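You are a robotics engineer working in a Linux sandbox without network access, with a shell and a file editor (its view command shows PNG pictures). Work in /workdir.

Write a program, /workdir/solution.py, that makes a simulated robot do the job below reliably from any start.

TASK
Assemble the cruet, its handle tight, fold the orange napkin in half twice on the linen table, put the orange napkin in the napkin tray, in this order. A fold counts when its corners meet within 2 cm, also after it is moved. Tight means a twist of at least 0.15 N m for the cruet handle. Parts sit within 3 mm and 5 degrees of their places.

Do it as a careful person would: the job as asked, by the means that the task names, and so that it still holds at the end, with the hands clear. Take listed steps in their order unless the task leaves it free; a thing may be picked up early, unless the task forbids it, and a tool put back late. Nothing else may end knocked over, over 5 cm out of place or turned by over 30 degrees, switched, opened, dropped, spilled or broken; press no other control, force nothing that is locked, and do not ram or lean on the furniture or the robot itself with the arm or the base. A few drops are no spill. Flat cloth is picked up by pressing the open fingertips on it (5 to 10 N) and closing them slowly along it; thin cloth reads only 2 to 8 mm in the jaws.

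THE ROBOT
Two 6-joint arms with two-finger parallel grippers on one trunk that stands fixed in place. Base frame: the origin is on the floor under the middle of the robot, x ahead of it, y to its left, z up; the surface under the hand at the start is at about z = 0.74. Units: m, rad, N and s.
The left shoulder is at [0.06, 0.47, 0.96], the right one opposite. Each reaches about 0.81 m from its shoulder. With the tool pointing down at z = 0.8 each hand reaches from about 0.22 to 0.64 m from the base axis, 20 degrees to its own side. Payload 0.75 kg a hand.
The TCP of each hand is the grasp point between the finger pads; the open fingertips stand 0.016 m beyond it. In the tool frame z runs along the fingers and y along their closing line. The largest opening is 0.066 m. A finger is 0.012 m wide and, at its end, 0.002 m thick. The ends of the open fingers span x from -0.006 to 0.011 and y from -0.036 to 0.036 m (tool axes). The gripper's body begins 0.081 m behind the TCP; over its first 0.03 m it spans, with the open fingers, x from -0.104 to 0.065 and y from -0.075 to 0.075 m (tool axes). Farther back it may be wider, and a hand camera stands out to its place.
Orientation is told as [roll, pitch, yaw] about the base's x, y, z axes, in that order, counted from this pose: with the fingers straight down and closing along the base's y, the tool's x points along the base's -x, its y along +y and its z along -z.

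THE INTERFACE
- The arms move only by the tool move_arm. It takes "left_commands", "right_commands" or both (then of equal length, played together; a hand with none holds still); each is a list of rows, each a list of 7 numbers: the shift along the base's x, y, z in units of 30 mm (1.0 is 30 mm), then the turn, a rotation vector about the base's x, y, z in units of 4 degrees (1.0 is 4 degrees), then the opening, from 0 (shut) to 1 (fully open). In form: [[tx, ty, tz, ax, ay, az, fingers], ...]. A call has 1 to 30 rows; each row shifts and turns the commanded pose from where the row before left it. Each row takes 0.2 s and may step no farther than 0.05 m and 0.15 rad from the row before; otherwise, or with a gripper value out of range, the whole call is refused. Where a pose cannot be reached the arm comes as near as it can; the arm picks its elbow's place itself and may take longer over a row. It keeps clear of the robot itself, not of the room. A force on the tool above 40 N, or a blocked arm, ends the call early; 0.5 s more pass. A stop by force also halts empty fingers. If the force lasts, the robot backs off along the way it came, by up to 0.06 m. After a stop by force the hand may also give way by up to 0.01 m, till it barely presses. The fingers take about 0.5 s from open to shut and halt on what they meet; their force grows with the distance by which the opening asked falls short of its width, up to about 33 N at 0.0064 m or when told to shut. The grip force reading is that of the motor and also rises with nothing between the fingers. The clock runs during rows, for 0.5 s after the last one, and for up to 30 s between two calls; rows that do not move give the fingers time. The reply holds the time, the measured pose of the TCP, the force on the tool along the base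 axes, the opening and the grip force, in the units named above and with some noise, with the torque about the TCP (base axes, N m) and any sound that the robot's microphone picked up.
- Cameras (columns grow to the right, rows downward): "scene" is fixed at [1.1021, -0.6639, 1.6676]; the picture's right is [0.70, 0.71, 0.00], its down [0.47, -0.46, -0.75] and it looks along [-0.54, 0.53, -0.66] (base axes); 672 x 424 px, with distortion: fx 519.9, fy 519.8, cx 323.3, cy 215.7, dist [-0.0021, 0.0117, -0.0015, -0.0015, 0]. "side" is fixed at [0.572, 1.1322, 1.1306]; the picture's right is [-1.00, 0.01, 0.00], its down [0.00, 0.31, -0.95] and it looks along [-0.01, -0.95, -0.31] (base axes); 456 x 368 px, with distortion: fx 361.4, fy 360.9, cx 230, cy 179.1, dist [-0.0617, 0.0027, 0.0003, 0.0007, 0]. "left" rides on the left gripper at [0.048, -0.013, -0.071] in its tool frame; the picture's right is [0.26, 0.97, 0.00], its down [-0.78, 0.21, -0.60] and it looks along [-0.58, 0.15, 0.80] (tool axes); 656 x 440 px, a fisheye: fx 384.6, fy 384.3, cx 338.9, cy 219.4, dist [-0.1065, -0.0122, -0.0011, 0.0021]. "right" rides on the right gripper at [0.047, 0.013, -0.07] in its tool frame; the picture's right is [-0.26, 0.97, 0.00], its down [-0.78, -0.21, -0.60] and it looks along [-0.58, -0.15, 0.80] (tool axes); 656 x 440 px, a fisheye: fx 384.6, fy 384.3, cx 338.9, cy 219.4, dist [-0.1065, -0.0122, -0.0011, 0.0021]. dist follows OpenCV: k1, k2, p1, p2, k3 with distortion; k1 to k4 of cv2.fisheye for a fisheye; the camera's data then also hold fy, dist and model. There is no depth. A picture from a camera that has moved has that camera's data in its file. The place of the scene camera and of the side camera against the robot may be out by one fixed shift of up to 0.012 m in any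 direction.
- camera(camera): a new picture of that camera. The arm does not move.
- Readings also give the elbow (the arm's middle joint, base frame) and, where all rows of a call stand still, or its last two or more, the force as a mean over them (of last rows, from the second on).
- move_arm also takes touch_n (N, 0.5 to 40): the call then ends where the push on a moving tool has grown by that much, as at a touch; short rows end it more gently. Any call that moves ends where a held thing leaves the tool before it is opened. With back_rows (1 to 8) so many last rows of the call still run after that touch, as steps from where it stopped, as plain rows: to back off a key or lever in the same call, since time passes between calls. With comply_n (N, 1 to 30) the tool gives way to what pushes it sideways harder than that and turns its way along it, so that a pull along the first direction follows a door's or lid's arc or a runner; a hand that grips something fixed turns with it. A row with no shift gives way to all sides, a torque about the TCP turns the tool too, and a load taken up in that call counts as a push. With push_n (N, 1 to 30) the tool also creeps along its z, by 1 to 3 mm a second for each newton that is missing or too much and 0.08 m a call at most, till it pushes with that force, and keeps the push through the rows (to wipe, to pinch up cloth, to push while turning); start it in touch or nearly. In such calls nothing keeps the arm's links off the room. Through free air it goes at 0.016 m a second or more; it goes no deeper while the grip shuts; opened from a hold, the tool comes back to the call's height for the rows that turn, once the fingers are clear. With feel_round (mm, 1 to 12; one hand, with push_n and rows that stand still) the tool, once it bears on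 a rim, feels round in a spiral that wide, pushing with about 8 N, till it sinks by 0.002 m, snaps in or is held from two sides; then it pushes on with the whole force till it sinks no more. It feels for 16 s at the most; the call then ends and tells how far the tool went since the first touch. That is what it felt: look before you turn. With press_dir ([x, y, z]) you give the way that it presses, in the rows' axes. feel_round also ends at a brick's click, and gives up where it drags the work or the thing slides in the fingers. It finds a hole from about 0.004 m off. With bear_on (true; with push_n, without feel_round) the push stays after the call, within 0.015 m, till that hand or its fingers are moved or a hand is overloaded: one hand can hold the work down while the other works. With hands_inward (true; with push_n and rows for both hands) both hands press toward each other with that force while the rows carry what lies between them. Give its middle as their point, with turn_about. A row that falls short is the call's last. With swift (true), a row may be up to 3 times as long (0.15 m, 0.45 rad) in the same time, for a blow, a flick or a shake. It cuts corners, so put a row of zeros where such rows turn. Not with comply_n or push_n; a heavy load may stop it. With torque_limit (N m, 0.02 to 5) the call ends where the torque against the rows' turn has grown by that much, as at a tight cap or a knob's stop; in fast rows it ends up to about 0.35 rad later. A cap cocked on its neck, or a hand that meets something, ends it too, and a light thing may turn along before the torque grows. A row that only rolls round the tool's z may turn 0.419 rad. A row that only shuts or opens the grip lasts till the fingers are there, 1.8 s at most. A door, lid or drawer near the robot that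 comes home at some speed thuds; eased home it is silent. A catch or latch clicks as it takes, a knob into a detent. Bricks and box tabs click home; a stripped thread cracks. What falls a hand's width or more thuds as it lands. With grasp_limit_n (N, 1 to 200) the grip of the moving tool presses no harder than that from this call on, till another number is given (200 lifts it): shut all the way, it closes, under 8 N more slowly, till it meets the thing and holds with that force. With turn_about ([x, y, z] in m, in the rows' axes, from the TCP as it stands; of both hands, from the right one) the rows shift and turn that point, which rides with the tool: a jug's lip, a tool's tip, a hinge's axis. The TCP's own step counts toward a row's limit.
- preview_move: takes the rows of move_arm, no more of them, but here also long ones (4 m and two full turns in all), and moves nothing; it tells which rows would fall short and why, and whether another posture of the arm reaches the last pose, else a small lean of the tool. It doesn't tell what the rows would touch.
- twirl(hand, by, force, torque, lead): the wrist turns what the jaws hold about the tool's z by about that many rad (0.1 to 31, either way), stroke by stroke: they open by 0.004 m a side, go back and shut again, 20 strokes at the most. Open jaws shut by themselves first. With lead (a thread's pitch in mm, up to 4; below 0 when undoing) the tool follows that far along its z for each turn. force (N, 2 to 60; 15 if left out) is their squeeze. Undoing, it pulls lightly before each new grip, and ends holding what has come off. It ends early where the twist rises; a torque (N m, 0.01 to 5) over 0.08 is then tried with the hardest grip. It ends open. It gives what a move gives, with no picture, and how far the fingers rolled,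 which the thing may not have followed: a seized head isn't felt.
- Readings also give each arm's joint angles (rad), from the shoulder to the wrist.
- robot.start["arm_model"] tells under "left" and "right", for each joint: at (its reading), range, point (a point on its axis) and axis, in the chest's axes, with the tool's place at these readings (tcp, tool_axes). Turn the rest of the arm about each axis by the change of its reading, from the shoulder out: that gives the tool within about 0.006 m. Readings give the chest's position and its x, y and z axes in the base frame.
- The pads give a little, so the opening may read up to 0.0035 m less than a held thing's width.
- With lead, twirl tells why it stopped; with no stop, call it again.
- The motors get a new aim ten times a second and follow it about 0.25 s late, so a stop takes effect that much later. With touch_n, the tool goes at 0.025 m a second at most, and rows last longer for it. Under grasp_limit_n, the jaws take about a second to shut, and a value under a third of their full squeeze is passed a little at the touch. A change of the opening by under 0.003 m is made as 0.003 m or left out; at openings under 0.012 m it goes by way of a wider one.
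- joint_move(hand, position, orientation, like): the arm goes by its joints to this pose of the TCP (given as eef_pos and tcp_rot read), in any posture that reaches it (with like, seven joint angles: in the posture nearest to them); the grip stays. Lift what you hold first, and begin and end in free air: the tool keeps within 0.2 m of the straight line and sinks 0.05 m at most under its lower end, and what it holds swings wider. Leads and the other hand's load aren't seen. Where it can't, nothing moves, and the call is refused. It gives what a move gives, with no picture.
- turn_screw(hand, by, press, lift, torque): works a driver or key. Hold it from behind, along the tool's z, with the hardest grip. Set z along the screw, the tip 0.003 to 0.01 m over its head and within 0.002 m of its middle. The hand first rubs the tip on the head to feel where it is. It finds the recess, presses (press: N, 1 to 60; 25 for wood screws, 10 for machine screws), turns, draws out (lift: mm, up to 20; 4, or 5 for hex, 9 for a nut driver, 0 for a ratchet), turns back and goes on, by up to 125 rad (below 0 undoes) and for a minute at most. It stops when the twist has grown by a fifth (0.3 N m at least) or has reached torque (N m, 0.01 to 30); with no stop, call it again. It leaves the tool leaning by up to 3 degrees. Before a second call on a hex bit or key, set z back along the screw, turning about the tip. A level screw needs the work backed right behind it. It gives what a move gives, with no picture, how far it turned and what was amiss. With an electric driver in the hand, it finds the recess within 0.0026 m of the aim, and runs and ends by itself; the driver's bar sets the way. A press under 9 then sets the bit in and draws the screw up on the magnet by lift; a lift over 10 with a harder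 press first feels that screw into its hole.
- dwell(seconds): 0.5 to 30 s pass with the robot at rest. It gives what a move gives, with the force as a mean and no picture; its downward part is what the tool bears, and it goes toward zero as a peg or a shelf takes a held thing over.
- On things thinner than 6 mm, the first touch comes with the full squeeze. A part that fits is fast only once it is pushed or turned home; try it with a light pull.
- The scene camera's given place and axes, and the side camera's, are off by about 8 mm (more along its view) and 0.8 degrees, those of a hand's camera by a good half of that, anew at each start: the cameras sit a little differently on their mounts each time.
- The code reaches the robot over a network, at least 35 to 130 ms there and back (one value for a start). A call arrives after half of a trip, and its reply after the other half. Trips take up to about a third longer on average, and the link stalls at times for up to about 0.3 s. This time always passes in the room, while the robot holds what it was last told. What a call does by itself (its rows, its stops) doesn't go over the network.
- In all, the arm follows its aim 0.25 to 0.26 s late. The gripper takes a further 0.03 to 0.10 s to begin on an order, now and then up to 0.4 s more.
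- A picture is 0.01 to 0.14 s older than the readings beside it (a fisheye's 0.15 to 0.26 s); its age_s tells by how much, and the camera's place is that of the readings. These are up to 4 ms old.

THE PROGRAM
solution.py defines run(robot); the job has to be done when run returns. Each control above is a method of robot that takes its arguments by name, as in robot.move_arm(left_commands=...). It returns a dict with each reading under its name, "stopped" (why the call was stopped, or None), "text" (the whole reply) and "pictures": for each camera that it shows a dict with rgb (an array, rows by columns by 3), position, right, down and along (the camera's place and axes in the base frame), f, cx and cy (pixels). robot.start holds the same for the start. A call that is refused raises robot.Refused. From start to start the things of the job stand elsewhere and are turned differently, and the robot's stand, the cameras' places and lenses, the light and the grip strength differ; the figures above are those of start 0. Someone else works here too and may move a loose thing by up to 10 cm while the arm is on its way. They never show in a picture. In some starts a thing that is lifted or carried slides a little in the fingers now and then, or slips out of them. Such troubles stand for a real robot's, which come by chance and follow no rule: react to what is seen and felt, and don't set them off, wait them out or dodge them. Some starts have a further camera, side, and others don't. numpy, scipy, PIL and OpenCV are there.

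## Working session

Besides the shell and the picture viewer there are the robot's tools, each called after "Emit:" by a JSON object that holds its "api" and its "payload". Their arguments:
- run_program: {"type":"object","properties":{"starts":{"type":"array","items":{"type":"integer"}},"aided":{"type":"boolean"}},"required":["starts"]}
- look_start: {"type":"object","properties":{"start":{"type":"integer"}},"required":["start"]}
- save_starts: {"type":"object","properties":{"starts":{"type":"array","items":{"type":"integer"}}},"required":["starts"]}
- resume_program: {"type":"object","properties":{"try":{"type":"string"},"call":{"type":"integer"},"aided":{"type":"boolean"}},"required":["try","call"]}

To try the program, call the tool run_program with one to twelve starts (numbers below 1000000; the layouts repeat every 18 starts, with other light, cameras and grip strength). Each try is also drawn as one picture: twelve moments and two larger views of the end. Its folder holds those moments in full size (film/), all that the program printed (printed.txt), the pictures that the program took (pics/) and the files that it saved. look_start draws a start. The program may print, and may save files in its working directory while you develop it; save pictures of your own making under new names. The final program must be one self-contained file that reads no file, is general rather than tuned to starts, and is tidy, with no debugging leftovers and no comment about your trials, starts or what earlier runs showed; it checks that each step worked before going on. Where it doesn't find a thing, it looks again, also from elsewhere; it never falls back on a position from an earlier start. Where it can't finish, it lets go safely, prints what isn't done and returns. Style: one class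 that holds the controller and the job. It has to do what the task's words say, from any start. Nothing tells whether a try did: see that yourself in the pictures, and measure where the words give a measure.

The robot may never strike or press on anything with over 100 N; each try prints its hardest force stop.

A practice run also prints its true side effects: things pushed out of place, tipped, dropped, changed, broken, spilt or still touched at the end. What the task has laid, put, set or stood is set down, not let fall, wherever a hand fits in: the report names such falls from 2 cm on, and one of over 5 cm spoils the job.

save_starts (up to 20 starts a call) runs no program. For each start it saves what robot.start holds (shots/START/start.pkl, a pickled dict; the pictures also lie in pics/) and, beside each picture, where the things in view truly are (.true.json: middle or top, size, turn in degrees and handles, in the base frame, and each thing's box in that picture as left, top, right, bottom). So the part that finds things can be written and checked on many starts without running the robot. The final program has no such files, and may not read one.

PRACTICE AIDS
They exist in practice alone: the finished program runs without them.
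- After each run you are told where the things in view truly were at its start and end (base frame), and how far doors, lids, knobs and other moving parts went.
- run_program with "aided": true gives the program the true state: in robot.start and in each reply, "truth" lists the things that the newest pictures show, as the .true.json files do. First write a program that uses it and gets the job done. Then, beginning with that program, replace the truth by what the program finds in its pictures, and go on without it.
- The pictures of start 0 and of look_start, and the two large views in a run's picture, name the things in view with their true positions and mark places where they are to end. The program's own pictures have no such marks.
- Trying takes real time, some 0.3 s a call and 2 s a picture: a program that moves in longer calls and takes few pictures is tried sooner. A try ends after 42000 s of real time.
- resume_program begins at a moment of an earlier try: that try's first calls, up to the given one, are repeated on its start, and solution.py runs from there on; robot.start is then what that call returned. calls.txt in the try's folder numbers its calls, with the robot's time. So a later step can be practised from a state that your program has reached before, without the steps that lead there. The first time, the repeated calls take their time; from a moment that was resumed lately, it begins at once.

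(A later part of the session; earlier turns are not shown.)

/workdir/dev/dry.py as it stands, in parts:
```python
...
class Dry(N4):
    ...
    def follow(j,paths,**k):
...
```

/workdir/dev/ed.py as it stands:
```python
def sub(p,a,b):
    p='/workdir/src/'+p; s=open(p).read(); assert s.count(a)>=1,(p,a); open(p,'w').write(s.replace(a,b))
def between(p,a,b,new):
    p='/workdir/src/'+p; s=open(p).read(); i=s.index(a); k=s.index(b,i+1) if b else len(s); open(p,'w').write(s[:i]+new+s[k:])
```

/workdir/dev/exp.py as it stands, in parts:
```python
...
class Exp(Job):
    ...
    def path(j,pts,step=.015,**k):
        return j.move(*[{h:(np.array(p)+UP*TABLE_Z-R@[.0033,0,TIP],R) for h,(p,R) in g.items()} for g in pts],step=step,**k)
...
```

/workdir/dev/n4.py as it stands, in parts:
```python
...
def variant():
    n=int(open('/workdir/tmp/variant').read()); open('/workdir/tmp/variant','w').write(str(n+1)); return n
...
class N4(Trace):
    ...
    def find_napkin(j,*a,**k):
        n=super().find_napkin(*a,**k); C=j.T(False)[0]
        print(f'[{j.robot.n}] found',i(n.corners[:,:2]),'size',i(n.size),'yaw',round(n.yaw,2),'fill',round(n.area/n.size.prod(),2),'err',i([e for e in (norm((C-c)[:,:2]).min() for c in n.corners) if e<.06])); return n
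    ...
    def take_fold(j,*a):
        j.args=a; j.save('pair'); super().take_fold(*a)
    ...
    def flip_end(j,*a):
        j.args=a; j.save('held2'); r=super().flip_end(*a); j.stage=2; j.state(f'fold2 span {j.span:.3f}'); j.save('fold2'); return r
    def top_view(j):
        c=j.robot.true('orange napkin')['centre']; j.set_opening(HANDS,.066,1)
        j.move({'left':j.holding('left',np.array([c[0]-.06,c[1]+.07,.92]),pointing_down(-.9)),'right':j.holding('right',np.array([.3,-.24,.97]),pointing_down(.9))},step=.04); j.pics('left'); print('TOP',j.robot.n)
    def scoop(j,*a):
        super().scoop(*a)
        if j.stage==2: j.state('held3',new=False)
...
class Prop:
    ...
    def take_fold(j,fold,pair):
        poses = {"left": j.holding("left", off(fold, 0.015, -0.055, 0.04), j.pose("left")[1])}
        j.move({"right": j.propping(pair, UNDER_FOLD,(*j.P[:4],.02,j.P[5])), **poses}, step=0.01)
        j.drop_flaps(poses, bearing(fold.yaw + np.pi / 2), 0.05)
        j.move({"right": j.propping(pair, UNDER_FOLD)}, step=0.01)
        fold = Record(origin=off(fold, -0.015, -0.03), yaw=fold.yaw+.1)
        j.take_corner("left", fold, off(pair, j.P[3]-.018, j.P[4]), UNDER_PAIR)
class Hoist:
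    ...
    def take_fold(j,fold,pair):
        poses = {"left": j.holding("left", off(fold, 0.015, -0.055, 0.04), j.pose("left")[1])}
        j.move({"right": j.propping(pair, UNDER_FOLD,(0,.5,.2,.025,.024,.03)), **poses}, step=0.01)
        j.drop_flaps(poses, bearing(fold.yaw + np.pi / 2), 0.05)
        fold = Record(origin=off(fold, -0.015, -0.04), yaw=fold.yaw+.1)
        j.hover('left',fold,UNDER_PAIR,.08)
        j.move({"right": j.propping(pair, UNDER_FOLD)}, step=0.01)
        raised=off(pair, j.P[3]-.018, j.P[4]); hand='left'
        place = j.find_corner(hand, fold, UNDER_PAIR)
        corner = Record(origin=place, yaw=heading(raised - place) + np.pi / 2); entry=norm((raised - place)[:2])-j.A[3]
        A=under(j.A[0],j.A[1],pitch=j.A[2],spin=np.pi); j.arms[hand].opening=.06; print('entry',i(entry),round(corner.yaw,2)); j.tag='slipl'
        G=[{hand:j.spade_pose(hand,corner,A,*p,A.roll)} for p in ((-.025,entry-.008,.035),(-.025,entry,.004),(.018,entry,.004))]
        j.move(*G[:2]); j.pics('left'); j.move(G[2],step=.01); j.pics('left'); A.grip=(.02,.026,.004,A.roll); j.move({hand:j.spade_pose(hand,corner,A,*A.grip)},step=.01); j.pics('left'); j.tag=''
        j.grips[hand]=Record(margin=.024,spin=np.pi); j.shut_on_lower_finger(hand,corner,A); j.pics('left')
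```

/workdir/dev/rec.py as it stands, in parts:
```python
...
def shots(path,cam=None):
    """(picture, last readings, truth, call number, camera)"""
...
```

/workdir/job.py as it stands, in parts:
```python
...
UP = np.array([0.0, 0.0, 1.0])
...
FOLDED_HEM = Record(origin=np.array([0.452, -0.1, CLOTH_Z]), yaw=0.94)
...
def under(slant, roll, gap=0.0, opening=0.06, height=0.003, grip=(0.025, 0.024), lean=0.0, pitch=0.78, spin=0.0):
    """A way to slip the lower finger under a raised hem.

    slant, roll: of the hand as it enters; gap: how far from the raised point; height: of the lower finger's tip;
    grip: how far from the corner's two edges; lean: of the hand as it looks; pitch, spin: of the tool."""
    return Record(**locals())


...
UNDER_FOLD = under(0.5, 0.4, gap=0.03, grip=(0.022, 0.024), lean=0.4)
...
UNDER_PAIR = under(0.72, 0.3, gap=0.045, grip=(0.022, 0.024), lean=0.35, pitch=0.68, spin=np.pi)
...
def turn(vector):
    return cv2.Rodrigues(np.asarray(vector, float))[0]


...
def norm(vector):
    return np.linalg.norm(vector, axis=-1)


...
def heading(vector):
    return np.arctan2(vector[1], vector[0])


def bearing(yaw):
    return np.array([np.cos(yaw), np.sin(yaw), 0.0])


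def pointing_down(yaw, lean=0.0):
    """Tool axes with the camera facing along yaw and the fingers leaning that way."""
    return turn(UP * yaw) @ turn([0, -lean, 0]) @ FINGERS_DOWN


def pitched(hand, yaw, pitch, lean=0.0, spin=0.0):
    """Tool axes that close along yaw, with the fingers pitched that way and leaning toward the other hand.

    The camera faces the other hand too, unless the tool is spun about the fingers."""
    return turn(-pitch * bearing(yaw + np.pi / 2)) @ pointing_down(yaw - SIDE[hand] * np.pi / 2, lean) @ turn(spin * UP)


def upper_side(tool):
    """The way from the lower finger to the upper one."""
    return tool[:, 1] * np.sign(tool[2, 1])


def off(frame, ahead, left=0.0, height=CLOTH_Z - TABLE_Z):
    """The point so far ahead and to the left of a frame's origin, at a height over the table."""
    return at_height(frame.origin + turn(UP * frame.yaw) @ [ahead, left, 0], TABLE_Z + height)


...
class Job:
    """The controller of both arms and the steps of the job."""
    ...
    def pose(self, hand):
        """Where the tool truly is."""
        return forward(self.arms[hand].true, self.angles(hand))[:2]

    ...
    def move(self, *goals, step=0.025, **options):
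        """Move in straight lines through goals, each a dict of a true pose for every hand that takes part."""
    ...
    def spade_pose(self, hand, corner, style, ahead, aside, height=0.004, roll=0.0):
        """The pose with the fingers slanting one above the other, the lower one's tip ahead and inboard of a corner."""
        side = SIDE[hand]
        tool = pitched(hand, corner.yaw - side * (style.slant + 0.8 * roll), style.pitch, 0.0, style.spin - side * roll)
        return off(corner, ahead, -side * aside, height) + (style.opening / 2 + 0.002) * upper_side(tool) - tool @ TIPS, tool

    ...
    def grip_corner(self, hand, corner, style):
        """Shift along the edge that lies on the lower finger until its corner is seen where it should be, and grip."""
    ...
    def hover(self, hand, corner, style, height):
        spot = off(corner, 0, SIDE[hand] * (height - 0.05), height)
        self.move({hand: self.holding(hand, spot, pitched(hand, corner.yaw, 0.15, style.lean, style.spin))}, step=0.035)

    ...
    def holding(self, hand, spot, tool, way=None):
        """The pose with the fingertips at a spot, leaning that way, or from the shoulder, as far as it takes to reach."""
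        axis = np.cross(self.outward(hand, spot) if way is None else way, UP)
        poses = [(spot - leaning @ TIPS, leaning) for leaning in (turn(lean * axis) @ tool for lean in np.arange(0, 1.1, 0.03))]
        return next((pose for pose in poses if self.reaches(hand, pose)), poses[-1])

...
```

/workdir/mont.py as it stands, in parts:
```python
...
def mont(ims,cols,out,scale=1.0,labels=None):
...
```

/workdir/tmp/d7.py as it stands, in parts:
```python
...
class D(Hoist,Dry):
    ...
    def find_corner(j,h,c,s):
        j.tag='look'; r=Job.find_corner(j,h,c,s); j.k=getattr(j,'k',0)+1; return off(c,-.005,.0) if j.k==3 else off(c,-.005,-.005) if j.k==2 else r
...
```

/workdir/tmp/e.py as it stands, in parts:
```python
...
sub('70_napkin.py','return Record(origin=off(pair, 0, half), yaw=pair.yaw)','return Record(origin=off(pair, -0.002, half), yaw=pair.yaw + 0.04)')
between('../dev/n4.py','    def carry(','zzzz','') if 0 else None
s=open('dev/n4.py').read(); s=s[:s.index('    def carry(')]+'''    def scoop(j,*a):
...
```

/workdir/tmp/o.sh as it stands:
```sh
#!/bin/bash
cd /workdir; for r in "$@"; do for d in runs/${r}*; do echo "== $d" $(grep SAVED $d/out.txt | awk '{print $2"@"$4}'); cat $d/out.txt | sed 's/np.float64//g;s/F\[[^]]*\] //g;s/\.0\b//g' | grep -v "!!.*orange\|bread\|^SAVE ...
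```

View /workdir/tmp/m.png

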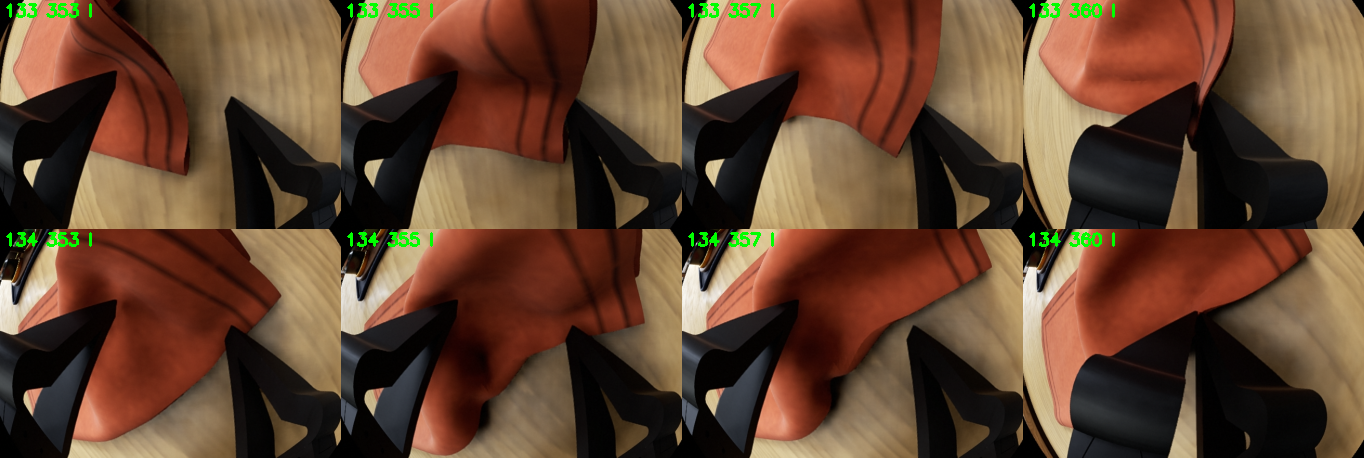

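```bash
cd /workdir
echo 0 > tmp/variant; cat > solution.py <<'E'
import sys; sys.path[:0]=['/workdir/dev']
from n4 import *
class X(Hoist,N4): pass
def run(robot):
    v=variant(); j=X(robot,['125_start15/pair','125_start15/pair','124_start11/pair'][v]); j.P,j.A=[((0,.1,.4,.035,.03,.055),(.4,.65,.7,.045)),((0,.1,.4,.035,.03,.065),(.4,.65,.7,.04))][min(v,1)]
    try: j.take_fold(*j.args); j.flip_end(); j.top_view()
    except Unfinished as e: print(e)
E
```

```text
(no output)
```

Emit:
{"api": "resume_program", "payload": {"try": "125_start15", "call": 343, "aided": true}}

```text
start 15: the program ran to its end; ended at 635 s after 37 calls; force stops 0; side effects: none; picture: runs/135_start15/film.png
truly, at the start (base frame, m): salt pot middle [0.355, -0.272, 0.775], turned -90.0 degrees; pepper pot middle [0.355, -0.342, 0.775], turned -90.0 degrees; oregano pot middle [0.433, -0.45, 0.775], turned -90.0 degrees; mustard pot middle [0.352, -0.418, 0.775], turned -90.0 degrees; cruet column middle [0.5, -0.45, 0.771], turned -90.0 degrees; cruet handle middle [0.55, -0.42, 0.764], turned -90.0 degrees; orange napkin middle [0.427, -0.006, 0.741], its own corners [[0.242, 0.166, 0.741], [0.259, -0.19, 0.741], [0.61, -0.173, 0.741], [0.594, 0.173, 0.741]], 98% lying open; linen table top [0.545, -0.02, 0.74], turned -90.0 degrees; napkin tray top [0.445, 0.32, 0.745], turned -90.0 degrees; cruet tray middle [0.445, -0.36, 0.746], turned -90.0 degrees; cruet stand middle [0.489, -0.324, 0.783], turned -90.0 degrees; napkin tray middle [0.445, 0.32, 0.755], turned -90.0 degrees
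truly, at the end (base frame, m): salt pot middle [0.518, -0.355, 0.787], turned -154.0 degrees; pepper pot middle [0.522, -0.289, 0.787], turned -114.0 degrees; oregano pot middle [0.456, -0.286, 0.787], turned -109.0 degrees; mustard pot middle [0.453, -0.352, 0.787], turned -68.0 degrees; cruet column middle [0.487, -0.321, 0.783], turned -98.0 degrees; cruet handle middle [0.487, -0.321, 0.831], turned -62.0 degrees; orange napkin middle [0.43, -0.025, 0.744], its own corners [[0.501, -0.122, 0.743], [0.497, -0.118, 0.742], [0.496, -0.122, 0.741], [0.499, -0.123, 0.744]], 26% lying open; linen table top [0.545, -0.02, 0.74], turned -90.0 degrees; napkin tray top [0.445, 0.32, 0.745], turned -90.0 degrees; cruet tray middle [0.445, -0.359, 0.746], turned -90.0 degrees; cruet stand middle [0.487, -0.321, 0.783], turned -94.0 degrees; napkin tray middle [0.445, 0.32, 0.755], turned -90.0 degrees
```

Emit:
{"api": "resume_program", "payload": {"try": "125_start15", "call": 343, "aided": true}}

```text
start 15: the program ran to its end; ended at 633 s after 36 calls; force stops 0; side effects: none; picture: runs/136_start15/film.png
truly, at the start (base frame, m): salt pot middle [0.355, -0.272, 0.775], turned -90.0 degrees; pepper pot middle [0.355, -0.342, 0.775], turned -90.0 degrees; oregano pot middle [0.433, -0.45, 0.775], turned -90.0 degrees; mustard pot middle [0.352, -0.418, 0.775], turned -90.0 degrees; cruet column middle [0.5, -0.45, 0.771], turned -90.0 degrees; cruet handle middle [0.55, -0.42, 0.764], turned -90.0 degrees; orange napkin middle [0.427, -0.006, 0.741], its own corners [[0.242, 0.166, 0.741], [0.259, -0.19, 0.741], [0.61, -0.173, 0.741], [0.594, 0.173, 0.741]], 98% lying open; linen table top [0.545, -0.02, 0.74], turned -90.0 degrees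; napkin tray top [0.445, 0.32, 0.745], turned -90.0 degrees; cruet tray middle [0.445, -0.36, 0.746], turned -90.0 degrees; cruet stand middle [0.489, -0.324, 0.783], turned -90.0 degrees; napkin tray middle [0.445, 0.32, 0.755], turned -90.0 degrees
truly, at the end (base frame, m): salt pot middle [0.518, -0.355, 0.787], turned -154.0 degrees; pepper pot middle [0.522, -0.289, 0.787], turned -114.0 degrees; oregano pot middle [0.456, -0.286, 0.787], turned -109.0 degrees; mustard pot middle [0.453, -0.352, 0.787], turned -68.0 degrees; cruet column middle [0.487, -0.321, 0.783], turned -98.0 degrees; cruet handle middle [0.487, -0.321, 0.831], turned -62.0 degrees; orange napkin middle [0.427, -0.018, 0.745], its own corners [[0.482, -0.12, 0.743], [0.48, -0.118, 0.742], [0.479, -0.123, 0.741], [0.484, -0.12, 0.743]], 26% lying open; linen table top [0.545, -0.02, 0.74], turned -90.0 degrees; napkin tray top [0.445, 0.32, 0.745], turned -90.0 degrees; cruet tray middle [0.445, -0.359, 0.746], turned -90.0 degrees; cruet stand middle [0.487, -0.321, 0.783], turned -94.0 degrees; napkin tray middle [0.445, 0.32, 0.755], turned -90.0 degrees
```

Emit:
{"api": "resume_program", "payload": {"try": "124_start11", "call": 319, "aided": true}}

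```text
start 11: the program ran to its end; ended at 617 s after 38 calls; force stops 0; side effects: none; picture: runs/137_start11/film.png
truly, at the start (base frame, m): salt pot middle [0.405, -0.272, 0.775], turned -90.0 degrees; pepper pot middle [0.405, -0.342, 0.775], turned -90.0 degrees; oregano pot middle [0.483, -0.45, 0.775], turned -90.0 degrees; mustard pot middle [0.402, -0.418, 0.775], turned -90.0 degrees; cruet column middle [0.55, -0.45, 0.771], turned -90.0 degrees; cruet handle middle [0.6, -0.42, 0.764], turned -90.0 degrees; orange napkin middle [0.471, -0.011, 0.741], its own corners [[0.311, 0.183, 0.741], [0.28, -0.171, 0.741], [0.63, -0.201, 0.741], [0.661, 0.145, 0.741]], 98% lying open; linen table top [0.595, -0.02, 0.74], turned -90.0 degrees; napkin tray top [0.495, 0.32, 0.745], turned -90.0 degrees; cruet tray middle [0.495, -0.36, 0.746], turned -90.0 degrees; cruet stand middle [0.539, -0.324, 0.783], turned -90.0 degrees; napkin tray middle [0.495, 0.32, 0.755], turned -90.0 degrees
truly, at the end (base frame, m): salt pot middle [0.57, -0.364, 0.787], turned -152.0 degrees; pepper pot middle [0.573, -0.298, 0.787], turned -112.0 degrees; oregano pot middle [0.507, -0.295, 0.787], turned -107.0 degrees; mustard pot middle [0.504, -0.362, 0.787], turned -64.0 degrees; cruet column middle [0.538, -0.329, 0.783], turned -97.0 degrees; cruet handle middle [0.539, -0.33, 0.831], turned -62.0 degrees; orange napkin middle [0.439, -0.069, 0.743], its own corners [[0.503, -0.169, 0.743], [0.52, -0.162, 0.741], [0.514, -0.166, 0.741], [0.503, -0.165, 0.744]], 27% lying open; linen table top [0.595, -0.02, 0.74], turned -90.0 degrees; napkin tray top [0.495, 0.32, 0.745], turned -90.0 degrees; cruet tray middle [0.496, -0.361, 0.746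], turned -90.0 degrees; cruet stand middle [0.539, -0.33, 0.783], turned -92.0 degrees; napkin tray middle [0.495, 0.32, 0.755], turned -90.0 degrees
```

```bash
cd /workdir; tmp/o.sh 135 136 137 | grep -v "drop.*l  at.*\]\]$\|TOP"; python3 - <<'E'
import sys,glob,cv2; sys.path[:0]=['/workdir/dev']
from rec import *; from mont import mont
ims=[];L=[]
for r in ('135','136','137'):
    S=shots(glob.glob('/workdir/runs/'+r+'*')[0],'left')
    for s in S[1:4]+S[-1:]: ims.append(s['pic']['rgb'][...,::-1].copy()); L.append(f"{r} {s['n']}")
mont(ims,4,'/workdir/tmp/m.png',.52,L)
E
```

```text
== runs/135_start15 held2@360 fold2@377
[351] fit 1.10 moved [-7,1] 225 true
entry 71 -0.26
[357] margin 24 moved 0 tip [19,-27,6]
[358] hold w[22,18] l 
[363] hold w[20,18] l  r 0[16,0,-37] 3[14,3,-36]
[368] fit 1.07 moved [11,17] 42 true 1[-5,3] 2[-5,-1]
[372] fit 1.37 moved [-8,3] -36 true 1[-3,4] 2[-3,-2]
[377] ## fold2 span 0.111 3-2[3,0] 0-2[5,1] 1-2[0,4] z [3,2,1,4] gap 6 top 30
== runs/136_start15 held2@360 fold2@376
[351] fit 1.11 moved [-5,-10] 275 true
entry 65 -0.26
[357] margin 24 moved 0 tip [19,-27,7]
[358] hold w[22,18] l 
[362] hold w[22,18] l  r 0[16,2,-37] 3[14,3,-35]
[367] fit 1.14 moved [-14,18] -70 true 1[-4,2] 2[-3,-2]
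[371] fit 1.41 moved [-6,3] -6 true 1[-4,3] 2[-2,-2]
[376] ## fold2 span 0.105 3-2[4,4] 0-2[2,4] 1-2[-1,5] z [3,2,1,3] gap 6 top 34
== runs/137_start11 held2@336 fold2@354
[327] fit 1.14 moved [-6,-14] 350 true
entry 61 -0.25
[333] margin 24 moved 0 tip [21,-25,6]
[334] hold w[31,20] l 
[340] hold w[24,20] l  r 0[16,-2,-30] 3[11,4,-31]
[345] fit 0.68 moved [20,-23] -56 true 1[-3,7] 2[-8,2]
[349] fit 1.04 moved [-4,3] 0 true 1[-2,6] 2[-8,2]
[354] ## fold2 span 0.121 3-2[-11,-2] 0-2[-10,-6] 1-2[5,6] z [3,1,1,4] gap 18 top 24
```

View /workdir/tmp/m.png

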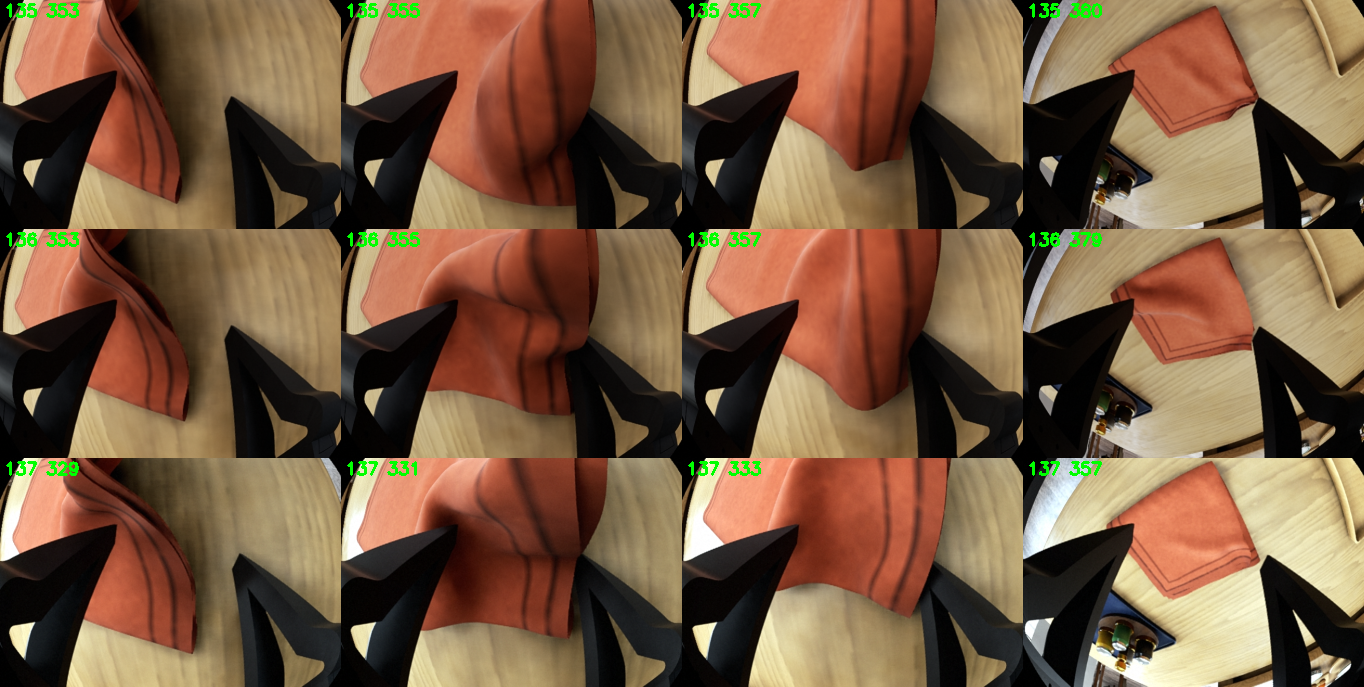

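```bash
cd /workdir
python3 - <<'E'
import sys; sys.path[:0]=['dev']
from ed import *
sub('../dev/n4.py',"A.grip=(.02,.026,.004,A.roll); j.move({hand:j.spade_pose(hand,corner,A,*A.grip)},step=.01)","A.grip=(.022,.024); j.move({hand:j.spade_pose(hand,corner,A,.018,max(entry-.04,.024),.004,A.roll/3)},{hand:j.spade_pose(hand,corner,A,*A.grip)},step=.01)")
E
for P in "(0,.1,.6,.03,.024,.055),(.1,.3,.78,.03)" "(0,-.2,.7,.03,.024,.055),(.1,.3,.78,.03)" "(-.5,-.2,.7,.03,.024,.055),(.1,.3,.78,.03)" "(-.5,.1,.7,.03,.024,.055),(.0,.5,.78,.03)" "(-.5,-.1,.6,.03,.024,.055),(.0,.5,.78,.025)" ; do python3 tmp/d7.py "$P" | awk 'NR==1||/^drop +r/||/slipl/' | sed 's/over   0 //'; done
```

```text
(0,.1,.6,.03,.024,.055),(.1,.3,.78,.03)
drop    r q5  0.19 lim  0.54(j1) x 217 z  70 tray 165 cruet 178 gap  70 [-0.8  0.2  0.4] 
slipl   l q5  0.12 lim -1.19(j5) x 210 z  36 tray  43 cruet 303 gap  -0 [-2.   0.3  4.2] 
slipl   l q5  0.27 lim -1.16(j5) x 219 z  36 tray  45 cruet 276 gap  11 [-1.9  0.3  4.1] 
slipl   l q5  0.29 lim -0.95(j5) x 253 z  37 tray  44 cruet 284 gap  17 [-1.8  0.4  3.8] 
(0,-.2,.7,.03,.024,.055),(.1,.3,.78,.03)
drop    r q5  0.24 lim  0.54(j1) x 219 z  71 tray 163 cruet 155 gap  69 [ 0.8  0.3 -1.3] 
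slipl   l q5  0.12 lim -1.19(j5) x 210 z  36 tray  43 cruet 303 gap  25 [-2.   0.3  4.2] 
slipl   l q5  0.27 lim -1.16(j5) x 219 z  36 tray  45 cruet 276 gap  19 [-1.9  0.3  4.1] 
slipl   l q5  0.29 lim -0.95(j5) x 253 z  37 tray  44 cruet 284 gap  25 [-1.8  0.4  3.8] 
(-.5,-.2,.7,.03,.024,.055),(.1,.3,.78,.03)
drop    r q5  0.17 lim  0.52(j1) x 216 z  69 tray 159 cruet 132 gap  67 [ 1.4  0.2 -1.5] 
slipl   l q5  0.12 lim -1.19(j5) x 210 z  36 tray  43 cruet 303 gap  39 [-2.   0.3  4.2] 
slipl   l q5  0.27 lim -1.16(j5) x 219 z  36 tray  45 cruet 276 gap  16 [-1.9  0.3  4.1] 
slipl   l q5  0.29 lim -0.95(j5) x 253 z  37 tray  44 cruet 284 gap  21 [-1.8  0.4  3.8] 
(-.5,.1,.7,.03,.024,.055),(.0,.5,.78,.03)
drop    r q5  0.16 lim  0.52(j1) x 214 z  67 tray 159 cruet 163 gap  68 [-1.3  0.2  1.4] 
slipl   l q5  0.08 lim -1.53(j5) x 214 z  34 tray  34 cruet 306 gap  26 [-2.2  0.3  4.6] 
slipl   l q5  0.23 lim -1.50(j5) x 222 z  34 tray  35 cruet 280 gap  14 [-2.1  0.2  4.4] 
slipl   l q5  0.26 lim -1.19(j5) x 255 z  35 tray  37 cruet 287 gap  18 [-1.6  0.5  3.7] 
(-.5,-.1,.6,.03,.024,.055),(.0,.5,.78,.025)
drop    r q5  0.23 lim  0.52(j1) x 216 z  70 tray 158 cruet 147 gap  66 [ 0.5  0.2 -0.5] 
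slipl   l q5  0.08 lim -1.50(j5) x 212 z  34 tray  39 cruet 302 gap  31 [-2.2  0.3  4.6] 
slipl   l q5  0.23 lim -1.47(j5) x 221 z  34 tray  40 cruet 276 gap  12 [-2.1  0.2  4.4] 
slipl   l q5  0.27 lim -1.15(j5) x 254 z  35 tray  40 cruet 283 gap  15 [-1.6  0.5  3.7] 
```

```bash
cd /workdir && python3 - <<'E'
import sys; sys.path[:0]=['dev']
from ed import *
sub('../dev/n4.py',"A=under(j.A[0],j.A[1],pitch=j.A[2],spin=np.pi); ","")
sub('../dev/n4.py',"j.hover('left',fold,UNDER_PAIR,.08)","A=under(j.A[0],j.A[1],pitch=j.A[2],lean=.3); j.hover('left',fold,A,.08)")
sub('../dev/n4.py',"place = j.find_corner(hand, fold, UNDER_PAIR)","place = j.find_corner(hand, fold, A)")
sub('../dev/n4.py',"Record(margin=.024,spin=np.pi)","Record(margin=.024,spin=0)")
E
for P in "(0,-.2,.7,.03,.024,.055),(.1,.3,.78,.03)" "(0,-.3,.6,.03,.024,.055),(.1,.4,.78,.025)" "(-.4,-.3,.6,.03,.024,.055),(.1,.4,.78,.025)" "(.4,-.3,.7,.03,.024,.055),(.1,.4,.78,.025)"  ; do python3 tmp/d7.py "$P" | awk 'NR==1||/^drop +r/||/^look +l/&&k++||/slipl/' | sed 's/over   0 //'; done
```

```text
(0,-.2,.7,.03,.024,.055),(.1,.3,.78,.03)
drop    r q5  0.24 lim  0.54(j1) x 219 z  71 tray 163 cruet 155 gap  30 [ 0.8  0.3 -1.3] 
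look    l q5  0.73 lim  0.70(j1) x 303 z 130 tray  98 cruet 329 gap  28 [ 0.4  0.7 -1.6] 
slipl   l q5  0.15 lim  0.60(j1) x 208 z  37 tray  86 cruet 295 gap   2 [-2.   0.3  1.1] 
slipl   l q5  0.28 lim  0.54(j1) x 216 z  37 tray  86 cruet 261 gap   2 [-1.8  0.3  0.9] 
slipl   l q5  0.30 lim  0.55(j1) x 250 z  38 tray  59 cruet 264 gap   1 [-1.7  0.4  0.6] 
(0,-.3,.6,.03,.024,.055),(.1,.4,.78,.025)
drop    r q5  0.43 lim  0.53(j1) x 219 z  72 tray 160 cruet 154 gap  27 [ 0.6  0.5 -1.1] 
look    l q5  0.73 lim  0.70(j1) x 303 z 130 tray  98 cruet 329 gap  15 [ 0.4  0.7 -1.6] 
slipl   l q5  0.12 lim  0.60(j1) x 210 z  36 tray  85 cruet 295 gap   0 [-2.2  0.3  1.3] 
slipl   l q5  0.22 lim  0.54(j1) x 218 z  36 tray  86 cruet 262 gap   3 [-2.   0.2  1.1] 
slipl   l q5  0.25 lim  0.55(j1) x 251 z  37 tray  59 cruet 265 gap   7 [-1.7  0.4  0.6] 
(-.4,-.3,.6,.03,.024,.055),(.1,.4,.78,.025)
drop    r q5  0.36 lim  0.53(j1) x 218 z  72 tray 159 cruet 132 gap  26 [ 0.9  0.5 -1.1] 
look    l q5  0.73 lim  0.70(j1) x 303 z 130 tray  98 cruet 329 gap  33 [ 0.4  0.7 -1.6] 
slipl   l q5  0.12 lim  0.60(j1) x 210 z  36 tray  85 cruet 295 gap  18 [-2.2  0.3  1.3] 
slipl   l q5  0.22 lim  0.54(j1) x 218 z  36 tray  86 cruet 262 gap   0 [-2.   0.2  1.1] 
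slipl   l q5  0.25 lim  0.55(j1) x 251 z  37 tray  59 cruet 265 gap   5 [-1.7  0.4  0.6] 
(.4,-.3,.7,.03,.024,.055),(.1,.4,.78,.025)
drop    r q5  0.38 lim  0.53(j1) x 219 z  70 tray 160 cruet 164 gap  33 [ 0.5  0.5 -1.4] 
look    l q5  0.73 lim  0.70(j1) x 303 z 130 tray  98 cruet 329 gap  22 [ 0.4  0.7 -1.6] 
slipl   l q5  0.12 lim  0.60(j1) x 210 z  36 tray  85 cruet 295 gap -13 [-2.2  0.3  1.3] 
slipl   l q5  0.22 lim  0.54(j1) x 218 z  36 tray  86 cruet 262 gap  -1 [-2.   0.2  1.1] 
slipl   l q5  0.25 lim  0.55(j1) x 251 z  37 tray  59 cruet 265 gap   1 [-1.7  0.4  0.6] 
```

```bash
cd /workdir
cat >> dev/n4.py <<'E'
class Hand:
    H=dict(gap=.025,lean=.45,pitch=.55,z=.035,apart=.04,A=(.45,.6,.7),lz=.015,lift=.045)
    def jaws(j,hand,pose,a,b,**k):
        (place,tool),O=pose,np.linspace(a,b,7)
        j.follow({hand:[(place+o/2*upper_side(tool),tool) for o in O]},rest=5 if b==0 else 2,openings=O,**k)
    def second_fold(j,A=None):
        if A is None:
            strip = j.find_napkin(FOLDED_HEM.yaw - np.pi / 2); A=[Record(origin=corner, yaw=strip.yaw) for corner in strip.corners[:2]]
        fold,pair=A
        fold.origin = j.find_corner("left", fold, UNDER_PAIR)
        j.scoop("left", off(fold, 0.017, -0.048), fold.yaw)
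        top = off(fold, 0.023, -0.07, 0.06)
        j.move({"left": j.holding("left", top, turn(-0.55 * bearing(fold.yaw)) @ pointing_down(fold.yaw))}, step=0.015)
        raised=top - 0.02 * bearing(fold.yaw); place=j.find_corner('right',pair,UNDER_FOLD)
        j.args=fold,raised,place; j.save('tent'); j.handover(*j.args)
    def handover(j,fold,raised,place):
        H=Record(**j.H); S=UNDER_FOLD; shut=lambda s:Record(**{**vars(s),'opening':0})
        pair=Record(origin=place,yaw=heading(raised-place)-np.pi/2); e=norm((raised-place)[:2])-H.gap; j.arms['right'].opening=S.opening; j.tag='enterR'
        G=[{'right':j.spade_pose('right',pair,S,*p,S.roll)} for p in ((-.02,e-.008,.035),(-.022,e,.003),(.02,e,.003))]
        j.move(*G[:2]); j.move(G[2],step=.01); j.pics('right')
        mid=j.spade_pose('right',pair,shut(S),.02,e,.006,S.roll); j.jaws('right',mid,S.opening,0); j.check_hold(['right']); j.tag='prop'
        poses = {"left": j.holding("left", off(pair, 0.02, e+.04, 0.04), j.pose("left")[1])}
        j.move({'right':j.holding('right',off(pair,.022,e,H.z),turn(H.lean*bearing(pair.yaw))@pitched('right',pair.yaw+S.slant+.8*S.roll,H.pitch,0,S.roll)),**poses},step=.01)
        j.drop_flaps(poses, bearing(fold.yaw + np.pi / 2), 0.05); j.tag='enterL'
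        A=under(H.A[0],H.A[1],pitch=H.A[2],spin=np.pi,lean=.35); F=Record(origin=off(pair,-.003,e+H.apart+.024),yaw=fold.yaw+.1); j.arms['left'].opening=A.opening
        j.hover('left',F,A,.09); j.pics('right')
        G=[{'left':j.spade_pose('left',F,A,*p,A.roll)} for p in ((-.025,.01,.045),(-.025,.024,.004),(.008,.024,.004),(.022,.024,H.lz))]
        j.move(*G[:2]); j.pics('left'); j.move(*G[2:],step=.01); j.pics('left')
        j.jaws('left',j.spade_pose('left',F,shut(A),.022,.024,H.lz,A.roll),A.opening,0); j.check_hold(['left']); j.pics('left'); j.grips['left']=Record(margin=.03,spin=np.pi); j.tag='back'
        j.move({'right':mid,'left':j.holding('left',off(pair,.022,e+.035,.02),turn(-.3*bearing(pair.yaw))@pitched('left',F.yaw-A.slant-.8*A.roll,.5,0,np.pi-A.roll))},step=.01)
        j.jaws('right',mid,0,S.opening); j.tag='trace'; p,R=j.pose('left')
        j.move({'right':j.spade_pose('right',pair,S,.018,max(e-.04,.024),.004,S.roll/3),'left':(p+(H.lift-.02)*UP,R)},step=.01); j.move({'right':j.spade_pose('right',pair,S,*S.grip)},step=.01); j.tag=''
        j.frame=Record(**vars(pair)); j.grip_corner('right',pair,S)
E
cat > tmp/d8.py <<'E'
import sys; sys.path[:0]=['/workdir/dev']
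from dry import *
import job
class D(Hand,Dry):
    def look(j,c): return None
    def pics(j,*a): pass
    def save(j,*a): pass
    def pinch(j,h,poses,*a): j.tag='pinch'; j.move({h:(poses[0][0]+.06*UP,poses[0][1])},{h:poses[-1]}); j.tag='tent'; return True
    def check_hold(j,h): return True
    def shut_on_lower_finger(j,*a): pass
    def find_corner(j,h,c,s):
        j.tag='look'; r=Job.find_corner(j,h,c,s); return off(c,-.005,-.005) if h=='right' else r
    def drop_flaps(j,*a): j.tag='drop'; return Job.drop_flaps(j,*a)
job.cloth_votes=lambda v,l:(np.arange(45)<25)[None]
job.fit_edges=lambda v,f,*a:f
P=lambda x,y:np.array([x,y,741])/1e3
D.H=dict(D.H,**eval('dict(%s)'%sys.argv[1]))
D().second_fold((Record(yaw=-.6,origin=P(416,128)),Record(yaw=-.6,origin=P(322,-16))))
E
python3 tmp/d8.py "" | grep -v "^look\|^pinch\|^tent" | sed 's/over   0 //;s/cruet [0-9]* //'
```

```text
enterR  r q5  0.59 lim  0.28(j1) x 200 z  35 tray  97 gap  21 [-1.   0.8  0.6] 
enterR  r q5  0.75 lim  0.29(j1) x 231 z  35 tray  98 gap  11 [-1.1  0.8  0.6] 
enterR  r q5  0.76 lim  0.28(j1) x 237 z  19 tray  93 gap  10 [-1.1  0.8  0.6] 
prop    r q5  0.56 lim  0.34(j1) x 237 z  24 tray 113 gap  29 [-1.6  0.6  1.3] 
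prop    l q5  1.08 lim  0.40(j1) x 364 z  83 tray  57 gap  29 [ 0.6  1.1 -0.3] 
drop    l q5  1.08 lim  0.40(j1) x 370 z  83 tray  57 gap  40 [ 0.6  1.1 -0.3] 
drop    l q5  1.13 lim  0.44(j1) x 384 z 102 tray  72 gap  57 [ 0.6  1.3 -0.2] 
enterL  l q5  0.86 lim  0.58(j1) x 342 z 140 tray  86 gap  73 [0.5 0.9 1.4] 
enterL  l q5  0.46 lim  0.59(j1) x 303 z  41 tray  12 gap  28 [1.4 0.5 0.2] 
enterL  l q5  0.46 lim  0.52(j1) x 310 z  41 tray  13 gap  33 [1.2 0.5 0.4] 
enterL  l q5  0.48 lim  0.52(j1) x 325 z  36 tray   8 gap  44 [1.3 0.5 0.2] 
back    r q5  0.61 lim  0.28(j1) x 237 z  19 tray  93 gap   8 [-1.1  0.8  0.6] 
back    l q5  0.55 lim  0.48(j1) x 328 z  24 tray   3 gap   8 [1.2 0.7 0.5] 
back    r q5  0.76 lim  0.28(j1) x 237 z  19 tray  93 gap   4 [-1.   0.8  0.6] 
trace   r q5  0.80 lim  0.33(j1) x 231 z  39 tray 108 gap   3 [-1.   0.9  0.5] 
trace   l q5  0.70 lim  0.50(j1) x 334 z  30 tray   5 gap   3 [1.1 0.7 0.6] 
trace   r q5  0.97 lim  0.34(j1) x 224 z  41 tray 110 gap  25 [-1.   1.   0.4] 
```

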